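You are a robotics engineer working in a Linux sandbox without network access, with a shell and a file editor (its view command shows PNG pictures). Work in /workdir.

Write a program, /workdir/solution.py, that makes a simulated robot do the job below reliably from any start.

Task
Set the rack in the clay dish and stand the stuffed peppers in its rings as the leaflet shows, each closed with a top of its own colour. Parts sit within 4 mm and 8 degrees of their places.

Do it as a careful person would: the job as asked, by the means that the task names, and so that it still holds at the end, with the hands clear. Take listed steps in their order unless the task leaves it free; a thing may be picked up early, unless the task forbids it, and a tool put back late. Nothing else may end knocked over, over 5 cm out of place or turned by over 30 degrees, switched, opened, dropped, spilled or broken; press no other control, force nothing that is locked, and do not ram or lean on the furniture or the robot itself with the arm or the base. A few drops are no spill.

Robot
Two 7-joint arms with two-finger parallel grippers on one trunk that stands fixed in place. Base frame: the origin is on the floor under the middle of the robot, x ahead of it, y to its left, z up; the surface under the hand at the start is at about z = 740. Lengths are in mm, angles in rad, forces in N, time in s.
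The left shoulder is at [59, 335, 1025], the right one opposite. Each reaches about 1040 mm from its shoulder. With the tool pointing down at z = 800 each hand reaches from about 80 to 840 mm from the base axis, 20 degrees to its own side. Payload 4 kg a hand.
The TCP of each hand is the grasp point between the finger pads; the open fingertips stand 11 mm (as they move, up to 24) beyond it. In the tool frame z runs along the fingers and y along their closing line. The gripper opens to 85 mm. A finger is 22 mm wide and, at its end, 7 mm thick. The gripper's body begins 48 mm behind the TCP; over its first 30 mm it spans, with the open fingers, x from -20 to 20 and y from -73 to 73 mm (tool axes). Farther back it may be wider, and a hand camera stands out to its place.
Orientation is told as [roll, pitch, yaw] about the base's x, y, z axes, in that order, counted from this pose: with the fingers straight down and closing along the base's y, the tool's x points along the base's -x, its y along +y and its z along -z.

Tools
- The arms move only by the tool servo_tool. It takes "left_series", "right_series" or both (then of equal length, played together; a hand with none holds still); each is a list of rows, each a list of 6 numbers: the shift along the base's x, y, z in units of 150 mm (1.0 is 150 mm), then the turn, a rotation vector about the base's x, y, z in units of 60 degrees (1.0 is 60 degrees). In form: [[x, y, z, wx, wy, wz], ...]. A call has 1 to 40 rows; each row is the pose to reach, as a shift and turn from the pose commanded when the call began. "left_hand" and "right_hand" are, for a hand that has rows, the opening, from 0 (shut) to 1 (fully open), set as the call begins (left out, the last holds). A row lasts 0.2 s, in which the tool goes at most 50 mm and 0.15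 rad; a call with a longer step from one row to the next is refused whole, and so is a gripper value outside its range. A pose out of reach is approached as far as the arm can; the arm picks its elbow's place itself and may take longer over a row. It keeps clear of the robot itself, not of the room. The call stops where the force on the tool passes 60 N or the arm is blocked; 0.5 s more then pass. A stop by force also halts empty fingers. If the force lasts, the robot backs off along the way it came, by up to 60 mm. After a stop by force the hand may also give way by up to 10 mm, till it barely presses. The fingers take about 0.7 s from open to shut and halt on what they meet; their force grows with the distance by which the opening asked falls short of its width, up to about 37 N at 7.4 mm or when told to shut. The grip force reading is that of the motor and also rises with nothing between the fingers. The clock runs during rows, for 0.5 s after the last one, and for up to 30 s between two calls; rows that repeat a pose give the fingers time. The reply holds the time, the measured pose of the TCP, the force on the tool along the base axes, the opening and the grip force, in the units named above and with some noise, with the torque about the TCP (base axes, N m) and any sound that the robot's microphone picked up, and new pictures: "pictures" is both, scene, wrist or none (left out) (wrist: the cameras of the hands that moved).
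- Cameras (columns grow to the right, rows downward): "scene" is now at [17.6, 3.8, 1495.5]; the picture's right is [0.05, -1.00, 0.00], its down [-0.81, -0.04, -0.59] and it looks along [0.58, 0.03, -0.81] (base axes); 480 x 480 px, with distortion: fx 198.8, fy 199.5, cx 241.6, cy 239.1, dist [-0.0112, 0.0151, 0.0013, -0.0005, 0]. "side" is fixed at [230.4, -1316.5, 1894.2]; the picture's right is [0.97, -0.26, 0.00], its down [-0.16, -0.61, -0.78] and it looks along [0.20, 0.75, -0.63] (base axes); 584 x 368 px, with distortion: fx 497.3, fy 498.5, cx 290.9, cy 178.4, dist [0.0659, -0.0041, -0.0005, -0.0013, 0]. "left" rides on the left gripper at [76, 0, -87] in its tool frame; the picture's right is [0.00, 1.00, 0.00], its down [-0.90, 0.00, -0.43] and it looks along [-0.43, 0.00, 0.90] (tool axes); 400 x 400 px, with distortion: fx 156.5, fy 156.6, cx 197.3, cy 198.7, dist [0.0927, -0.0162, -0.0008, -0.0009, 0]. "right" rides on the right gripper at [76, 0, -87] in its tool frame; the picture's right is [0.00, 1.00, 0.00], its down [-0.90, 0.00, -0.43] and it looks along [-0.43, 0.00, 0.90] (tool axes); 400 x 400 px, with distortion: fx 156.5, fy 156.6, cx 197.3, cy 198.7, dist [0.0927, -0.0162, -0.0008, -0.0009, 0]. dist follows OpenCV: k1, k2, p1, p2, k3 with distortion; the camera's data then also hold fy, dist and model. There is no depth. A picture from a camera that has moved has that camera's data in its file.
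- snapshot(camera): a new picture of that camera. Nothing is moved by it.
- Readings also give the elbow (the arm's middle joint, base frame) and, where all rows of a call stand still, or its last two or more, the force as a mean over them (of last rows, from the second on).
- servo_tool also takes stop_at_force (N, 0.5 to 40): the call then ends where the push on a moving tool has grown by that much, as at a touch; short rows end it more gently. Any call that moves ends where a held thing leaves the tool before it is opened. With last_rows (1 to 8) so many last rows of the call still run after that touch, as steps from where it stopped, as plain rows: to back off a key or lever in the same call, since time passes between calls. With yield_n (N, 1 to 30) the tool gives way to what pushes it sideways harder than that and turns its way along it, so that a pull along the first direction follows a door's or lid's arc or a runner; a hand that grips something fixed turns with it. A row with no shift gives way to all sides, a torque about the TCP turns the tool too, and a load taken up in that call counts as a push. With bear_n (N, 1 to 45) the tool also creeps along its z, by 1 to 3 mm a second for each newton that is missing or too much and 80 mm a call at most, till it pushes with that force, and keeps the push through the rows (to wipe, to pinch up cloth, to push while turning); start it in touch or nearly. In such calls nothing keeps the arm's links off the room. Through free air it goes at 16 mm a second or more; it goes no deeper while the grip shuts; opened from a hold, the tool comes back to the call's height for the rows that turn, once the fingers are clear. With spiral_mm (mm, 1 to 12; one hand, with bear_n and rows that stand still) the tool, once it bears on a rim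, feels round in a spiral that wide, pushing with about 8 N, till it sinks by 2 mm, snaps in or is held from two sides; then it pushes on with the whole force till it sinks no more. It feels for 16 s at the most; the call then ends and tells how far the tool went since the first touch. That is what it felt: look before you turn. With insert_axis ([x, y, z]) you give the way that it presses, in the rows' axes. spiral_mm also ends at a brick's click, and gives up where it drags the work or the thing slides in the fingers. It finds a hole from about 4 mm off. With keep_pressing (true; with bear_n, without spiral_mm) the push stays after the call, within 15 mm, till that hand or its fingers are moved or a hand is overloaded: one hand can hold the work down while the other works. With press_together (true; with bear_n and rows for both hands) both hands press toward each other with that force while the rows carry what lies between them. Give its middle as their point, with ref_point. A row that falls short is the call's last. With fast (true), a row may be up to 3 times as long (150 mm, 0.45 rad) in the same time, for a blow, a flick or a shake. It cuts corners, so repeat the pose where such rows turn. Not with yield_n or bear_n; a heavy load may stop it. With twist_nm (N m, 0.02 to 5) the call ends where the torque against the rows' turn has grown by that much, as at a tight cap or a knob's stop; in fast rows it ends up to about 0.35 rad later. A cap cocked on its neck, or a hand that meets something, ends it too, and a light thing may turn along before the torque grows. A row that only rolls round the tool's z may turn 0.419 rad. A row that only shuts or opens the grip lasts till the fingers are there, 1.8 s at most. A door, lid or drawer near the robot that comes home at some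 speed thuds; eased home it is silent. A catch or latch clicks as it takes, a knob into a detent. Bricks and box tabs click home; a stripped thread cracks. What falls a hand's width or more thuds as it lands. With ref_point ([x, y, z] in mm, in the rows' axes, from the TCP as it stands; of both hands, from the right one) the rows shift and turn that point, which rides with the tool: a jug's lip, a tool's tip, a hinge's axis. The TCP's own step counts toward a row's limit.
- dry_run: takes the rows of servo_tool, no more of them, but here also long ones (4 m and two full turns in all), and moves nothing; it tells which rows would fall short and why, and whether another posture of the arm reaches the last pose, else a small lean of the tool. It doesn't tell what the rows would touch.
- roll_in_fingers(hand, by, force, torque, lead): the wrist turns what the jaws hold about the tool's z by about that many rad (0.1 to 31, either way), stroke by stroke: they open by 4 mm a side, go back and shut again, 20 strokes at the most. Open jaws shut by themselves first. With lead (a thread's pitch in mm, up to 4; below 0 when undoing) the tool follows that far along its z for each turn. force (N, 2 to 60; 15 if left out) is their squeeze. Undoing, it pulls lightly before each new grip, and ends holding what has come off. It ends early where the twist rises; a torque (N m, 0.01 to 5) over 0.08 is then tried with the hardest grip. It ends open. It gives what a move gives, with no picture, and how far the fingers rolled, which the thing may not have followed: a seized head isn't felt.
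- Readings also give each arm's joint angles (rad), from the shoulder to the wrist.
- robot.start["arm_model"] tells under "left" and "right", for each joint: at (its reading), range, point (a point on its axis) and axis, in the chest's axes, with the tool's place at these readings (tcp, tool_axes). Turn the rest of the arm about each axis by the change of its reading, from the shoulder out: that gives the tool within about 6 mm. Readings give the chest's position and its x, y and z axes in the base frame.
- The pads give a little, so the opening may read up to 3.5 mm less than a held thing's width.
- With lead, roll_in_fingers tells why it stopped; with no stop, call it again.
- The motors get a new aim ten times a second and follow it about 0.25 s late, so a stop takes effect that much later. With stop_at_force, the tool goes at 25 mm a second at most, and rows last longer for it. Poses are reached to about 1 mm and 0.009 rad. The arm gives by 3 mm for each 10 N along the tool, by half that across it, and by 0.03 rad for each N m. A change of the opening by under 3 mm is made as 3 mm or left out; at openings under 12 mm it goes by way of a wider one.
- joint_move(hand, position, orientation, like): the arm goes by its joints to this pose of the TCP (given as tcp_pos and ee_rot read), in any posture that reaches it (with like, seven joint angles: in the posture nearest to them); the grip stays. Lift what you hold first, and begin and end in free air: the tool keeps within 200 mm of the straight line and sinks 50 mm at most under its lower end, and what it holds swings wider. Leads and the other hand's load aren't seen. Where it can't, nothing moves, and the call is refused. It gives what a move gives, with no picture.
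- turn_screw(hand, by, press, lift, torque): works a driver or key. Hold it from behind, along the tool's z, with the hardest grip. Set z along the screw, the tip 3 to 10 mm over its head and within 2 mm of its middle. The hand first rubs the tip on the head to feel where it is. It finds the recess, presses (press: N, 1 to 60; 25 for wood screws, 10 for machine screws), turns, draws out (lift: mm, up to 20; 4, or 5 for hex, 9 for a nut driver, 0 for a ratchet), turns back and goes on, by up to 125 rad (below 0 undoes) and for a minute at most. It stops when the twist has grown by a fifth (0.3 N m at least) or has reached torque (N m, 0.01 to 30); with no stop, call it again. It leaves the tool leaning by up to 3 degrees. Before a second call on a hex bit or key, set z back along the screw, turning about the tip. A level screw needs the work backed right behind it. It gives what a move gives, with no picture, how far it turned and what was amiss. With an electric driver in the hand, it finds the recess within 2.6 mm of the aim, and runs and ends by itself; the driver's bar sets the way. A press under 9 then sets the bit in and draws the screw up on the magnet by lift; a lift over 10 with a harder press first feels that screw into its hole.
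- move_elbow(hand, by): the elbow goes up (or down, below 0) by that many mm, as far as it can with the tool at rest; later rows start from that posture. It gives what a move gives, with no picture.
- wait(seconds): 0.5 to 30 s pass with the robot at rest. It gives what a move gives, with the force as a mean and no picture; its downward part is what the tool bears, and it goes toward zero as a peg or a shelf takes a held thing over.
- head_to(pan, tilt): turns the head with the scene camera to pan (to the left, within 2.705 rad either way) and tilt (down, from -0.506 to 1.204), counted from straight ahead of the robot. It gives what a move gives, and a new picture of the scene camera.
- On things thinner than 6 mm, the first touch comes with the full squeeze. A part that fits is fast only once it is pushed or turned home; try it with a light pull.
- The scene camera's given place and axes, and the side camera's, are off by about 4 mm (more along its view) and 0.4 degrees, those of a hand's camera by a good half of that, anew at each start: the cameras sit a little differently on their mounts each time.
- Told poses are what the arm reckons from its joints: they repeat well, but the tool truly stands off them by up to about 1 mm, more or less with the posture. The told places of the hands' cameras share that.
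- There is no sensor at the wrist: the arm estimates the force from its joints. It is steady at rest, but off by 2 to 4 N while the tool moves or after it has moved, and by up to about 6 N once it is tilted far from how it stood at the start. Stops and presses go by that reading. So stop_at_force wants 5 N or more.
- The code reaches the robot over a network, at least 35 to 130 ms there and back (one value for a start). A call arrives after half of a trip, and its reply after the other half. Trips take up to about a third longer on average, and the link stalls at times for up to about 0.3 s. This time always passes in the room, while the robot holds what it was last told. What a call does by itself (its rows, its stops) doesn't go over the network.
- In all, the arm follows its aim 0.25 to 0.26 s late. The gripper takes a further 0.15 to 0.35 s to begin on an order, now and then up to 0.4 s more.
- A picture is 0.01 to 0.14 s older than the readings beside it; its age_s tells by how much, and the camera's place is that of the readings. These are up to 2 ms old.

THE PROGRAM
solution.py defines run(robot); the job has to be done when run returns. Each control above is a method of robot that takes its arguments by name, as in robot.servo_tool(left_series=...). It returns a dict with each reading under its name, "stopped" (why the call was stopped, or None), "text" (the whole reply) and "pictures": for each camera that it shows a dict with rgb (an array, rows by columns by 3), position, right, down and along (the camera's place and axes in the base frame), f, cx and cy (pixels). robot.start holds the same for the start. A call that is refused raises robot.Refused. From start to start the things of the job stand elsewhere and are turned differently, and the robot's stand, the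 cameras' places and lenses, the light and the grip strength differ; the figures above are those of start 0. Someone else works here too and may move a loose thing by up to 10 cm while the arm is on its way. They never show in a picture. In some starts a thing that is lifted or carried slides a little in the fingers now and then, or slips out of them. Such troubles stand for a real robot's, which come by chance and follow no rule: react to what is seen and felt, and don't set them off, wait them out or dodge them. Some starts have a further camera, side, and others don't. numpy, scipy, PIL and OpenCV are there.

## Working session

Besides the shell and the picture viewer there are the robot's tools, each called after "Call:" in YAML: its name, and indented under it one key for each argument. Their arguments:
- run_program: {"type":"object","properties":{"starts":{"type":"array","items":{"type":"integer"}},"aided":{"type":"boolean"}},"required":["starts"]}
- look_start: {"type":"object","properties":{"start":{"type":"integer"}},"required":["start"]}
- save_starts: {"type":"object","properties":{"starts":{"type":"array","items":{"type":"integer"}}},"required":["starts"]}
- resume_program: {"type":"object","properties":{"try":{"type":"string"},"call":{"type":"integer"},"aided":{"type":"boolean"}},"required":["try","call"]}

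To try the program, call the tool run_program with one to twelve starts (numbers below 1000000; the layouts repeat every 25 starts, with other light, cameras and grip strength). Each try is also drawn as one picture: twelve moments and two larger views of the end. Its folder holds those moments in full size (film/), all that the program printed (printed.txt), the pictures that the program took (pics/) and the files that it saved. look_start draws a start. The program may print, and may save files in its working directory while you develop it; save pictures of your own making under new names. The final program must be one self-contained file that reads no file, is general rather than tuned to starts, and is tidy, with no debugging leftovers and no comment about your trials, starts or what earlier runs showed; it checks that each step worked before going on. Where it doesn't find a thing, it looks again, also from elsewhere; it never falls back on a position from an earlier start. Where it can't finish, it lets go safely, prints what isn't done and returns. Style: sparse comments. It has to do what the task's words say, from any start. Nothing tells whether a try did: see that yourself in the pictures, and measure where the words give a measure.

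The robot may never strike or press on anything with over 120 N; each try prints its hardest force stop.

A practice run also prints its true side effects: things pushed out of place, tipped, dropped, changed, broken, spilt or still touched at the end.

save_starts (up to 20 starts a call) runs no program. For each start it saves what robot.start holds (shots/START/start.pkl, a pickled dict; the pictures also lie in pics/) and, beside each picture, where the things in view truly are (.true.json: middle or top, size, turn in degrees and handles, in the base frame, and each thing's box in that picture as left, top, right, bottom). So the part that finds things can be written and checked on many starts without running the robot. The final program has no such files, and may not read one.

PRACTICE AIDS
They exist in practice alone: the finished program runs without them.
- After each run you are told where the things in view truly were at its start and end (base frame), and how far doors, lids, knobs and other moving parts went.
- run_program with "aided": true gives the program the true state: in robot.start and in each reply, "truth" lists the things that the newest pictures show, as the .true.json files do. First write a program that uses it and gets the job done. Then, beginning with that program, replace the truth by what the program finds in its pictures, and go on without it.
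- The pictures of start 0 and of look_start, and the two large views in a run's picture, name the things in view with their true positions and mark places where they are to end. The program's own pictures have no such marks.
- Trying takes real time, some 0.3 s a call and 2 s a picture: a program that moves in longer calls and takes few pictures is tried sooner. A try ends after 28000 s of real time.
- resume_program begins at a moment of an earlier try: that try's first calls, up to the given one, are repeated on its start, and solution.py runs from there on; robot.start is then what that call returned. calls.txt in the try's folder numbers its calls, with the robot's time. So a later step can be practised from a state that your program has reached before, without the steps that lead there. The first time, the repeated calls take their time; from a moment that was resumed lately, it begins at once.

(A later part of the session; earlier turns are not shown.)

```bash
cd /workdir && wc -l src/*.py && cat mk.sh
```

```text
  102 src/a_head.py
   91 src/b_shapes.py
  134 src/c1_view.py
  266 src/c2_round.py
   63 src/c3_big.py
  216 src/c4_scene.py
  116 src/d_arm.py
  175 src/e_plan.py
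  375 src/f_job.py
 1538 total
#!/bin/bash
cd /workdir; cat src/[a-f]*.py > final.py
if [ "$1" = final ]; then cp final.py solution.py; else cat final.py zdev.py | sed "s/^DROP=0\./DROP=${1:-0.}/;s/^RESUME=''/RESUME='$3'/;s/^FLIP_N=0/FLIP_N=${2:-0}/" > solution.py; fi; python -m py_compile solution.py; wc -l solution.py
```

```bash
cd /workdir && cat src/f_job.py
```

```text
# ---------------------------------------------------------------- the job

# Places of the left hand (x, y, lean) for a look over the table, and for a second look if something is not found.
STATIONS = [(450, 260, .1), (640, 200, .45), (620, 400, .45)]
MORE_STATIONS = [(330, 120, 0), (330, 420, 0), (520, 540, .3), (740, 380, .6), (720, 90, .6)]
ATTEMPTS = 8

# A rack farther off the middle of the dish than this is set in again.
CENTRED = 1.7

Load = namedtuple('Load', 'thing grip hold origin')


class Setback(Exception):
    """A step did not go as planned."""


class Job:
    def __init__(self, robot):
        self.robot = robot
        self.arms = [Arm(robot, 'left'), Arm(robot, 'right')]
        self.scene = Scene()
        self.planner = Planner(self.scene)
        self.arm = self.load = None
        self.attempts = Counter()

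    # moving

    def use(self, arm):
        """Makes this the working arm; the other one gets out of its way."""
        if self.arm not in (None, arm):
            try:
                self.across(self.arm.parked)
            except Setback:
                self.relax()
                self.arm.go(self.arm.parked)
        self.arm = arm

    def arm_for(self, y):
        return self.arm if abs(y) < 120 else self.arms[int(y < 0)]

    def relax(self):
        self.rise()
        self.arm.home()

    def rise(self):
        return self.arm.go(raised(self.arm.aim, max(990 - self.arm.aim[2, 3], 0)), step=30)

    def go(self, *goals, **options):
        if not self.arm.go(*goals, **options):
            if self.load:
                self.check_load()
            self.planner.failed += goals[-1:]
            raise Setback(f'the {self.arm.name} arm did not get there')

    def across(self, goal, **options):
        """Goes to the goal at a height where the hand and its load clear everything on the way."""
        if not self.load and self.arm.contorted():
            self.relax()
        arm, start, thing = self.arm, self.arm.aim, self.load and self.load.thing
        points = np.vstack([hand_corners(min(arm.opening, 45))] + ([apply(inv(self.load.hold), HULLS[thing.kind])] if thing else []))
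        depth = max((points @ -T[2, :3]).max() for T in [start] + arm.path([goal], 100))
        level = self.scene.ceiling(start[:3, 3], goal[:3, 3], thing) + 14 + depth
        if start[2, 3] < level - 3:
            self.go(raised(start, level - start[2, 3]), step=30)
        if goal[2, 3] < level - 3:
            self.go(raised(goal, level - goal[2, 3]))
        self.go(goal, step=30 if goal[2, 3] < level - 3 else 45, **options)

    def feel_to(self, goal, force, step):
        """Moves until the hand touches something; returns how far it then is from the goal."""
        self.arm.go(goal, step=step, stop_at_force=force)
        return norm(self.arm.T[:3, 3] - goal[:3, 3])

    # looking

    def wake(self):
        """Brings both arms into an easy posture, finds how their cameras sit and takes a first look round."""
        views = []
        for arm in self.arms:
            arm.home()
        for arm in self.arms[::-1]:
            self.use(arm)
            pictures = [self.robot.start['pictures'][arm.name]]
            for x, y, lean in STATIONS:
                arm.go(hand_pose((x, y * arm.side, 1000), 0, lean), grip=85)
                pictures.append(arm.picture())
            arm.correction = calibrate(pictures[1:])
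            views += [View(picture, arm.correction, 85) for picture in pictures]
        self.survey(views)

    def tour(self, stations):
        views = []
        for arm in sorted(self.arms, key=lambda arm: arm is not self.arm):
            self.use(arm)
            views += [self.look_from(hand_pose((x, y * arm.side, 1000), 0, lean), grip=85) for x, y, lean in stations]
            if self.scene.dish and len(self.scene.cloud(self.scene.dish.middle, self.scene.dish.middle, 90)):
                views += self.look_at(self.scene.dish)
        return views

    def survey(self, views=None):
        """Looks for whatever is not known, from further places if need be."""
        scene = self.scene
        views = views or self.tour(STATIONS)
        scene.update(views, SURE)
        for need in scene.missing().keys() & scene.traces.keys():
            trace = scene.traces.pop(need)
            self.use(self.arm_for(trace.middle[1]))
            self.hunt(trace.colour, views + self.look_at(trace, 3), trace.middle[:2], 160)
        if not (scene.dish and scene.rack) or scene.missing():
            views += self.tour(MORE_STATIONS)
            scene.update(views, .52)
            for _, colour in scene.missing().elements() if scene.dish else ():
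                self.hunt(colour, views, *TABLE_TOP)

    def hunt(self, colour, views, middle, reach):
        """Looks closely at the likeliest faint signs of a part within an area."""
        scene = self.scene
        for _, sign in scene.signs(views, {colour}, middle, reach, .15)[:4]:
            self.use(self.arm_for(sign.middle[1]))
            close = self.look_at(sign, 3)
            for mark, part in scene.signs(close, {colour}, sign.middle[:2], 30, .15)[:1]:
                if mark > .5:
                    return scene.add(part, close)
            scene.phantoms.append(sign.middle)

    def look_from(self, T, **options):
        """A view from this pose, or from as near to it as the hand gets."""
        try:
            self.across(T, **options)
        except Setback:
            view = self.arm.look()
            self.relax()
            return view
        return self.arm.look()

    def look_at(self, thing, count=2):
        return [self.look_from(T) for T in self.planner.vantages(self.arm, thing, count)]

    def inspect(self, thing, views=()):
        """Measures a thing from close by and makes sure that its neighbours are where they were."""
        scene = self.scene
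        views = list(views) + self.look_at(thing, 3 if thing is scene.dish else 2)
        if not scene.measure(thing, views):
            scene.phantoms.append(thing.middle)
            self.lose(thing, 'is not where it was')
        if thing is scene.rack and scene.in_dish(thing):
            scene.track(scene.dish, views)
        for part in scene.parts:
            if part is not thing and norm(part.middle - thing.middle) < 130 and not scene.in_dish(part) and scene.gone(part, views):
                self.lose(part, 'is not where it was')
        return views

    def lose(self, thing, why):
        self.scene.forget(thing)
        raise Setback(f'the {thing} {why}')

    def check_load(self, view=None):
        """Makes sure that the load is still held; returns the hand's pose in its frame, as measured in the view."""
        thing, grip, hold, _ = self.load
        if not self.arm.holds(grip):
            self.load, thing.T = None, self.arm.T @ inv(hold)
            self.lose(thing, 'is not in the fingers')
        pivot = pose((0, 0, fingertip(grip.width) - grip.over))
        best = (0., self.arm.T @ inv(hold))
        for swing in (0, .25, -.25, .5, -.5, .8, -.8) if view else ():
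            if best[0] < .72:
                thing.T = self.arm.T @ pivot @ pitched(swing) @ inv(hold @ pivot)
                mark = self.scene.track(thing, [view], LOOSE if thing.kind == 'rack' else HELD, 12) - .1 * abs(swing)
                best = max(best, (mark, thing.T), key=first)
        thing.T = best[1]
        if view and not (best[0] or self.scene.hidden(thing, view)):
            raise Setback(f'the {thing} is not held as it should be')
        return inv(thing.T) @ self.arm.T

    # handling

    def pick(self, thing, plan, views):
        arm, grip, scene = self.arm, plan.grip, self.scene
        thing.T = thing.T @ plan.spin
        self.across(hover(thing.T @ plan.hold, 65), grip=grip.wide, rest=2)
        view = arm.look()
        if not (scene.still_there(thing, view, 7) and scene.track(thing, views + [view])):
            self.lose(thing, 'has moved')
        goal = thing.T @ plan.hold
        if self.feel_to(goal, 8, 5) > 7:
            self.planner.failed.append(goal)
            raise Setback(f'something is in the way of the {thing}')
        if not scene.still_there(thing, arm.look(), 6):
            self.lose(thing, 'has moved')
        if grip.width == BY_STEM.width:
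            arm.go(grip=16, rest=3)
        arm.go(grip=grip.ask, rest=5)
        scene.note_spot(thing)
        hold = inv(thing.T) @ arm.T
        if thing.kind != 'rack':
            hold = hold @ pose((0, apply(inv(hold), grip.height * UP)[1], 0))
        self.load = Load(thing, grip, hold, arm.T)
        if not arm.holds(grip):
            self.planner.failed.append(goal)
        self.check_load()
        self.go(raised(arm.aim, scene.ceiling(thing.middle, thing.middle, thing) + 14 - thing.hull[:, 2].min()), step=25)
        return self.check_load(arm.look())

    def put(self, goal, hold, tilted):
        """Sets the load down at its goal, or at a free spot if it has none or cannot be brought there as it is held."""
        arm, scene, (thing, grip, _, _) = self.arm, self.scene, self.load
        cost, place, local = self.planner.placing(arm, thing, goal, grip, hold, tilted)
        if cost == np.inf and goal:
            return self.put(None, hold, tilted)
        if cost == np.inf:
            raise Setback(f'there is no way to set the {thing} down')
        for last in (False, False, True):
            if goal:
                hand = goal() @ local @ hold
                back = 0 if thing.kind == 'rack' else 75
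                height = scene.ceiling(hand[:3, 3], hand[:3, 3], thing) + (60 if thing.kind == 'rack' else 15) - place[2, 3]
                self.across(pose(height * UP - back * unit(hand[:3, 0] * (1, 1, 0))) @ hand)
                self.check_load()
                view = arm.look()
                hold = self.check_load(view)
                if not scene.confirm_place(thing, goal(), view):
                    raise Setback(f'the place for the {thing} is not as it was')
                place = goal()
            hand = place @ local @ hold
            self.across(raised(hand, {'rack': 48, 'pepper': 38, 'top': 20}[thing.kind]))
            self.check_load()
            self.feel_to(raised(hand, 9), 6, 5)
            if not arm.reply['stopped']:
                lag = (arm.aim - arm.T)[:3, 3] * (.7, .7, 0)
                self.feel_to(pose(lag - 4 * UP) @ hand, 5, 2.5)
            self.check_load()
            short = arm.T[2, 3] - hand[2, 3]
            if short < (14 if not goal else 9 if last or thing.kind == 'pepper' else 3):
                break
            if last or not goal:
                self.planner.failed.append(hand)
                raise Setback(f'the {thing} does not go down into its place')
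        thing.T = place @ local
        self.let_go()

    def let_go(self):
        arm, grip = self.arm, self.load.grip
        self.load = None
        arm.go(raised(arm.aim, arm.T[2, 3] - arm.aim[2, 3]), grip=grip.free, rest=4)
        self.go(hover(arm.aim, 30), raised(hover(arm.aim, 30), 60), step=20)

    def rake(self, thing):
        """Draws a thing clear of the dish's wall with the shut fingertips, if that can be done."""
        T, way = self.planner.raking(self.arm, thing)
        if T is not None and thing.colour in COLOURS:
            self.across(raised(T, 25), grip=0, rest=3)
            self.feel_to(T, 5, 3)
            self.feel_to(pose(way) @ self.arm.aim, 12, 5)

    def transfer(self, thing, goal, waiting=()):
        """Takes a thing to its goal. If it has none or lies too badly for that, it is set on a free spot.

        waiting lists the things that cannot be reached till this one is out of the way.
        """
        scene = self.scene
        self.use(self.arm_for(thing.middle[1] if thing.kind == 'rack' or not goal else (2 * thing.middle[1] + goal()[1, 3]) / 3))
        if thing.kind == 'rack':
            self.inspect(scene.dish)
        views, tilted = self.inspect(thing), tilt(thing.T)
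        if not waiting and (thing in scene.seated() or thing is scene.rack and scene.rack_seated(CENTRED)):
            return
        arms = sorted(self.arms, key=lambda arm: arm is not self.arm)
        plan = self.planner.plan(arms, thing, goal)
        if goal and plan.cost > 25:
            aside = self.planner.plan(arms, thing, None)
            if aside.cost < plan.cost - 10:
                plan, goal = aside, None
        if plan.cost == np.inf:
            obstacle = self.planner.obstacle(arms, thing, waiting) if len(waiting) < 4 else None
            if not obstacle:
                self.rake(thing)
                self.lose(thing, 'could not be gripped where it lay')
            self.transfer(obstacle, None, (*waiting, thing))
            return self.transfer(thing, None, (*waiting, obstacle))
        self.use(plan.arm)
        self.put(goal, self.pick(thing, plan, views), tilted)
        view = self.arm.look()
        if not (thing.kind == 'pepper' and scene.in_dish(thing) and scene.track(thing, [view], limit=5) > .6):
            self.inspect(thing, [view])

    def recover(self):
        """Sets a load back where it came from and brings the open hand up."""
        arm = self.arm
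        if self.load:
            thing, grip, _, origin = self.load
            if arm.holds(grip):
                with suppress(Setback):
                    self.across(raised(origin, 20))
                self.feel_to(raised(arm.aim, origin[2, 3] - 2 - arm.aim[2, 3]), 5, 3)
            self.scene.forget(thing)
            self.load = None
            arm.go(grip=grip.free, rest=4)
        if not self.rise():
            arm.home()

    # deciding

    def open_steps(self):
        """What is still to be done, in the leaflet's order: a name, the kind and colour needed, and the place for it."""
        scene = self.scene
        name = 'set the rack in the dish'
        if not scene.rack_seated(CENTRED if self.attempts[name] < 3 and not scene.seated() else 12):
            return [(name, ('rack', 'wire'), scene.dish and scene.rack_place)]
        rings = [(k, colour) for k, (colour, _) in enumerate(PATTERN)]
        return ([(f'stand a {colour} pepper in ring {k + 1}', ('pepper', colour), partial(scene.pepper_place, k))
                 for k, colour in rings if not scene.pepper_in(k)] +
                [(f'close the {colour} pepper in ring {k + 1}', ('top', colour), scene.pepper_in(k) and partial(scene.top_place, k, scene.pepper_in(k)))
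                 for k, colour in rings if not scene.top_on(k)])

    def step(self):
        """Does the next thing that can be done; False if there is none."""
        scene = self.scene
        if not scene.dish:
            return False
        seated = scene.seated()
        strays = [part for part in scene.parts if scene.in_dish(part) and part not in seated]
        for name, need, goal in self.open_steps():
            fitting = [thing for thing in scene.things if (thing.kind, thing.colour) == need and thing not in seated]
            if not (goal and fitting) or self.attempts[name] >= ATTEMPTS:
                continue
            thing = min(fitting, key=lambda thing: norm(thing.middle - goal()[:3, 3]) + 500 * (tilt(thing.T) > 1) - 2000 * (thing in strays))
            blocking = [stray for stray in strays if stray is not thing and self.attempts[str(stray)] < ATTEMPTS]
            if blocking:
                thing, goal = max(blocking, key=lambda stray: stray.middle[2]), None
            self.attempts[name if goal else str(thing)] += 1
            self.transfer(thing, goal)
            return True
        return False

    def final_check(self):
        """Looks the dish over once more; True if nothing has changed."""
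        scene, before = self.scene, len(self.open_steps())
        if scene.dish:
            views = self.look_at(scene.dish, 4)
            scene.update(views, SURE)
            for top in [part for part in scene.seated() if part.kind == 'top']:
                if not (scene.track(top, views, LOOSE) and top in scene.seated()):
                    self.inspect(top)
        return len(self.open_steps()) == before

    def work(self, look):
        """Does all that can be done; after a setback it looks round again."""
        for _ in range(100):
            try:
                if look:
                    look()
                    look = None
                if not self.step() and self.final_check():
                    return
            except (Setback, self.robot.Refused) as setback:
                print(f'Looking again: {setback}.')
                self.recover()
                look = self.survey

    def run(self):
        self.work(self.wake)
        if self.open_steps():
            self.attempts.clear()
            self.planner.failed.clear()
            self.work(self.survey)
        self.use(None)
        for name, _, _ in self.open_steps():
            print(f'Not done: {name}.')


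def run(robot):
    Job(robot).run()
```

```bash
cd /workdir && cat src/a_head.py src/b_shapes.py src/d_arm.py
```

```text
"""Sets the wire rack in the clay dish, stands the stuffed peppers in its rings and closes them with their tops.

Lengths are in mm, angles in rad. A pose is a 4 x 4 matrix in the base frame.
"""
import itertools
from collections import Counter, namedtuple
from contextlib import suppress
from functools import partial
from operator import itemgetter

import cv2
import numpy as np
from scipy.ndimage import map_coordinates
from scipy.optimize import least_squares
from scipy.spatial.transform import Rotation

first = itemgetter(0)

UP = np.array([0., 0., 1.])
FLIP = np.diag([1., -1., -1., 1.])
TABLE, BOARD = 740., 752.

# The leaflet leans back from about this line on the table.
LEAFLET_X = 860.

# The leaflet's pattern: colour and bearing of the ring from the rack's handles (None: the middle ring).
PATTERN = [('yellow', None), ('red', 0), ('red', 180), ('green', 60), ('green', 120), ('green', 240), ('green', 300)]


# ---------------------------------------------------------------- geometry

def pose(at=(0, 0, 0), turn=(0, 0, 0)):
    T = np.eye(4)
    T[:3, :3] = cv2.Rodrigues(np.array(turn, float))[0]
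    T[:3, 3] = at
    return T


def yawed(angle):
    return pose(turn=(0, 0, angle))


def pitched(angle):
    return pose(turn=(0, angle, 0))


def raised(T, height):
    return pose((0, 0, height)) @ T


def apply(T, points):
    return np.asarray(points, float) @ T[:3, :3].T + T[:3, 3]


def inv(T):
    return np.linalg.inv(T)


def norm(v):
    return np.linalg.norm(v, axis=-1)


def unit(v):
    return v / (norm(v)[..., None] + 1e-12)


def wrap(angle):
    return (angle + np.pi) % (2 * np.pi) - np.pi


def heading(v):
    return np.arctan2(v[1], v[0])


def tilt(T):
    return np.arccos(np.clip(T[2, 2], -1, 1))


def axis_pose(at, axis):
    """The pose with its z along the axis and its y level."""
    return pose(at) @ yawed(heading(axis)) @ pitched(np.arccos(np.clip(axis[2], -1, 1)))


def circle(radius, z, count, at=(0, 0)):
    a = np.arange(count) * 2 * np.pi / count
    return np.stack([at[0] + radius * np.cos(a), at[1] + radius * np.sin(a), np.full(count, float(z))], 1)


def line(a, b, step):
    a, b = np.array(a, float), np.array(b, float)
    return np.linspace(a, b, int(norm(b - a) / step) + 2)


def rounded_box(half_x, half_y, radius, z, step):
    """Points round a rectangle with rounded corners, anticlockwise."""
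    arcs = []
    for k, (sx, sy) in enumerate([(1, 1), (-1, 1), (-1, -1), (1, -1)]):
        a = (k + np.linspace(0, 1, 6)) * np.pi / 2
        arcs.append(np.stack([sx * (half_x - radius) + radius * np.cos(a),
                              sy * (half_y - radius) + radius * np.sin(a), np.full(6, float(z))], 1))
    return np.vstack([part for k in range(4) for part in (arcs[k], line(arcs[k][-1], arcs[(k + 1) % 4][0], step)[1:-1])])


# ---------------------------------------------------------------- shapes, each with its origin in the middle of its foot

def lathe(profile, count=36):
    return np.vstack([circle(radius, z, count) for radius, z in profile])


PEPPER = [(14.5, 0), (17.4, 4), (18.7, 12), (20.1, 21), (22.4, 35), (23.6, 45), (23.5, 51), (22.6, 56.5), (20.6, 60)]
DISC = [(19.3, 6), (20, 7.3), (18.5, 10.5), (15.5, 13), (9, 15)]
PLUG = [(14.5, 0), (15.5, 5)]
CALYX = [(8.3, 15), (7.6, 16.5), (4.5, 20)]
STEM = [(4.3, 19), (4.7, 34.5), (4.3, 35.5)]
TOP_SEAT = 54.
DISH_FLOOR = 7.
RING_HEIGHT, RING_PITCH, RING_RADIUS = 24., 68.4, 25.


def ring_place(bearing):
    if bearing is None:
        return np.zeros(3)
    return RING_PITCH * np.array([np.cos(np.radians(bearing)), np.sin(np.radians(bearing)), 0])


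LOOPS = [circle(RING_RADIUS, RING_HEIGHT, 30, ring_place(bearing)) for _, bearing in PATTERN]
LOOPS.append(rounded_box(107, 94.9, 20, RING_HEIGHT, 6))
WIRES = np.vstack(LOOPS)
WIRE_WAYS = np.vstack([unit(np.roll(loop, -1, 0) - np.roll(loop, 1, 0)) for loop in LOOPS])


def rack_hull():
    parts = [WIRES]
    for sx, sy in itertools.product((-1, 1), repeat=2):
        parts.append(line((75 * sx, 96 * sy, 0), (75 * sx, 96 * sy, RING_HEIGHT), 7))
        parts.append(line((109 * sx, 30 * sy, RING_HEIGHT), (109 * sx, 30 * sy, 69), 5))
    for sx, (dx, dz, _) in itertools.product((-1, 1), circle(7.5, 0, 8)):
        parts.append(line((109 * sx + dx, -27, 69 + dz), (109 * sx + dx, 27, 69 + dz), 6))
    return np.vstack(parts)


def dish_hull():
    parts = [rounded_box(118 - inset, 106 - inset, 20, z, 6) for inset in (0, 6) for z in (0, 14, 28, 40)]
    return np.vstack(parts + [line((x, -33, 40), (x, 33, 40), 6) for x in (-132, -125, 125, 132)])


HULLS = {'pepper': lathe(PEPPER + [(14, 58)], 24), 'top': lathe(PLUG + DISC + STEM, 16), 'rack': rack_hull(), 'dish': dish_hull()}
MIDDLES = {'pepper': 32., 'top': 10., 'rack': RING_HEIGHT, 'dish': 30.}


class Thing:
    def __init__(self, kind, colour, T):
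        self.kind, self.colour, self.T = kind, colour, T

    def __str__(self):
        return f'{self.colour} {self.kind}'

    @property
    def middle(self):
        return apply(self.T, (0, 0, MIDDLES[self.kind]))

    @property
    def hull(self):
        return apply(self.T, HULLS[self.kind])


def fingertip(opening):
    """How far the fingertips stand beyond the TCP."""
    return np.sqrt(57.15 ** 2 - (opening / 2 - 5.4) ** 2) - 32.4


def hand_boxes(opening):
    """The hand as boxes in the tool frame, mirrored in y: rows of low and high x, y and z."""
    t, h = fingertip(opening), opening / 2
    return np.array([[-10, 10, h, h + 6.5, t - 38, t], [-8, 8, h, h + 14, t - 38, t - 7],
                     [-15, 15, h, h + 26, t - 50, t - 37], [-18, 18, h / 2, min(h + 44, 77), t - 66, t - 46],
                     [-20, 20, 0, 60 + h * .4, -95, -48], [-57, 45, 0, 45, -320, -84],
                     [62, 101, 0, 23, -120, -84]]).reshape(-1, 3, 2)


def hand_corners(opening):
    corners = np.array([c for box in hand_boxes(opening) for c in itertools.product(*box)])
    return np.vstack([corners, corners * (1, -1, 1)])


def hand_gap(T, opening, points):
    """The least distance from the hand at pose T to the points."""
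    local = apply(inv(T), points)
    local[:, 1] = abs(local[:, 1])
    boxes = hand_boxes(opening)
    outside = np.maximum(boxes[None, :, :, 0] - local[:, None], local[:, None] - boxes[None, :, :, 1]).clip(0)
    return np.sqrt((outside ** 2).sum(2).min(initial=1e4))


# ---------------------------------------------------------------- arms

WRIST, UPPER_ARM, FOREARM = 309.4, 420.8, 314.4
EASY = [0, .2, 0, 1.8, 0, 1.05, 0]


def hand_pose(at, azimuth, lean):
    """Fingers down and leaning towards the azimuth, with the camera on that side."""
    return pose(at) @ yawed(azimuth) @ pitched(-lean) @ FLIP


def swing_and_twist(T):
    down = T[:3, 2]
    swing = unit(np.cross(-UP, down)) * np.arccos(np.clip(-down[2], -1, 1))
    return swing, heading((pose(turn=-swing) @ T)[:3, 0])


class Arm:
    def __init__(self, robot, name):
        self.robot, self.name = robot, name
        self.side = 1 if name == 'left' else -1
        model = robot.start['arm_model'][name]
        self.shoulder = np.array(model['point'][1]) + robot.start['chest position']
        self.parked = hand_pose((400, 560 * self.side, 1000), .4 * self.side, .1)
        self.read(robot.start)
        self.aim = self.T
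        roll = robot.start[name + '_joint angles'][6] * np.sign(np.dot(model['axis'][6], UP))
        self.twist = self.twist_near(self.T, roll)
        self.correction = np.eye(4)

    def read(self, reply):
        self.reply = reply
        self.T = pose(reply[self.name + '_tcp_pos'], Rotation.from_euler('xyz', reply[self.name + '_ee_rot']).as_rotvec())
        self.T = self.T @ np.diag([-1., 1., -1., 1.])
        self.opening = reply[self.name + '_opening']
        self.squeeze = reply[self.name + '_finger_force']

    def twist_near(self, T, roll=0.):
        """The hand's turn about the upright, counted so that the last joint stays near that roll."""
        straight = heading(T[:3, 3] - self.shoulder) + roll
        return straight + wrap(swing_and_twist(T)[1] - straight)

    def strain(self, T):
        """How awkward a pose is for the arm; infinite if out of reach."""
        arm = T[:3, 3] - WRIST * T[:3, 2] - self.shoulder
        length = norm(arm)
        other = self.parked[:2, 3] * (1, -1)
        if not 275 < length < 722 or arm[0] < 60 or min(norm(T[:2, 3] - other), norm((arm + self.shoulder)[:2] - other)) < 290:
            return np.inf
        along = (UPPER_ARM ** 2 - FOREARM ** 2 + length ** 2) / (2 * length)
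        elbow = unit(arm) * along + unit(UP - unit(arm) * unit(arm)[2]) * np.sqrt(UPPER_ARM ** 2 - along ** 2)
        forearm = unit(arm - elbow)
        bend = np.arctan2(T[:3, 2] @ np.cross(unit(np.cross(UP, arm)), forearm), T[:3, 2] @ forearm)
        roll = abs(wrap(swing_and_twist(T)[1] - heading(arm)))
        if bend > 1.95 or roll > 2.5:
            return np.inf
        stretch, crossing = max(length - 670, 330 - length, 0), max(-self.side * T[1, 3] - 120, 0)
        return .3 * roll ** 2 + (stretch / 40) ** 2 + (crossing / 90) ** 2 + min(max(.65 - bend, 0) / .14, 4.5) ** 2

    def contorted(self):
        joints = self.reply[self.name + '_joint angles']
        return min(joints[1], joints[5]) < 0 or max(abs(joints[0]), abs(joints[2]), abs(joints[4])) > 1.8

    def path(self, goals, step):
        poses, start, twist = [], self.aim, self.twist
        for goal in goals:
            swings = swing_and_twist(start)[0], swing_and_twist(goal)[0]
            turn = self.twist_near(goal) - twist
            shift = goal[:3, 3] - start[:3, 3]
            count = int(max(norm(shift) / step, np.hypot(norm(swings[1] - swings[0]), turn) / .125)) + 1
            for k in np.arange(1, count + 1) / count:
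                poses.append(pose(start[:3, 3] + k * shift, swings[0] + k * (swings[1] - swings[0])) @ yawed(twist + k * turn) @ FLIP)
            start, twist = goal, twist + turn
        return poses

    def rows(self, poses):
        return [[float(v) for v in (*(T[:3, 3] - self.aim[:3, 3]) / 150,
                                    *Rotation.from_matrix(T[:3, :3] @ self.aim[:3, :3].T).as_rotvec() / (np.pi / 3))] for T in poses]

    def go(self, *goals, step=45., grip=None, rest=0, **options):
        """Moves through the goals and tells whether the hand got there."""
        poses = self.path(goals or [self.aim], step)
        poses += poses[-1:] * rest
        if grip is not None:
            options[self.name + '_hand'] = grip / 85
        while poses:
            part, poses = poses[:22], poses[22:]
            self.read(self.robot.servo_tool(**{self.name + '_series': self.rows(part)}, **options))
            short = 'out of reach' in self.reply['text'] or norm(self.T[:3, 3] - part[-1][:3, 3]) > 12
            arrived = not (short or self.reply['stopped'])
            if short and not self.reply['stopped']:
                self.read(self.robot.wait(seconds=1))
            self.aim = part[-1] if arrived else self.T
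            self.twist += wrap(swing_and_twist(self.aim)[1] - self.twist)
            if not arrived:
                return False
        return True

    def home(self):
        """Goes to a high pose in the arm's easiest posture."""
        goal = hand_pose((450, 260 * self.side, 1000), 0, .1)
        try:
            self.read(self.robot.joint_move(hand=self.name, position=goal[:3, 3].tolist(), orientation=[0, .1, np.pi], like=EASY))
            self.aim, self.twist = self.T, self.twist_near(self.T)
        except self.robot.Refused:
            self.go(goal)

    def picture(self):
        return self.robot.snapshot(camera=self.name)['pictures'][self.name]

    def look(self):
        return View(self.picture(), self.correction, self.opening)

    def holds(self, grip):
        return self.opening > grip.ask + .5 and self.squeeze > 2.5
```

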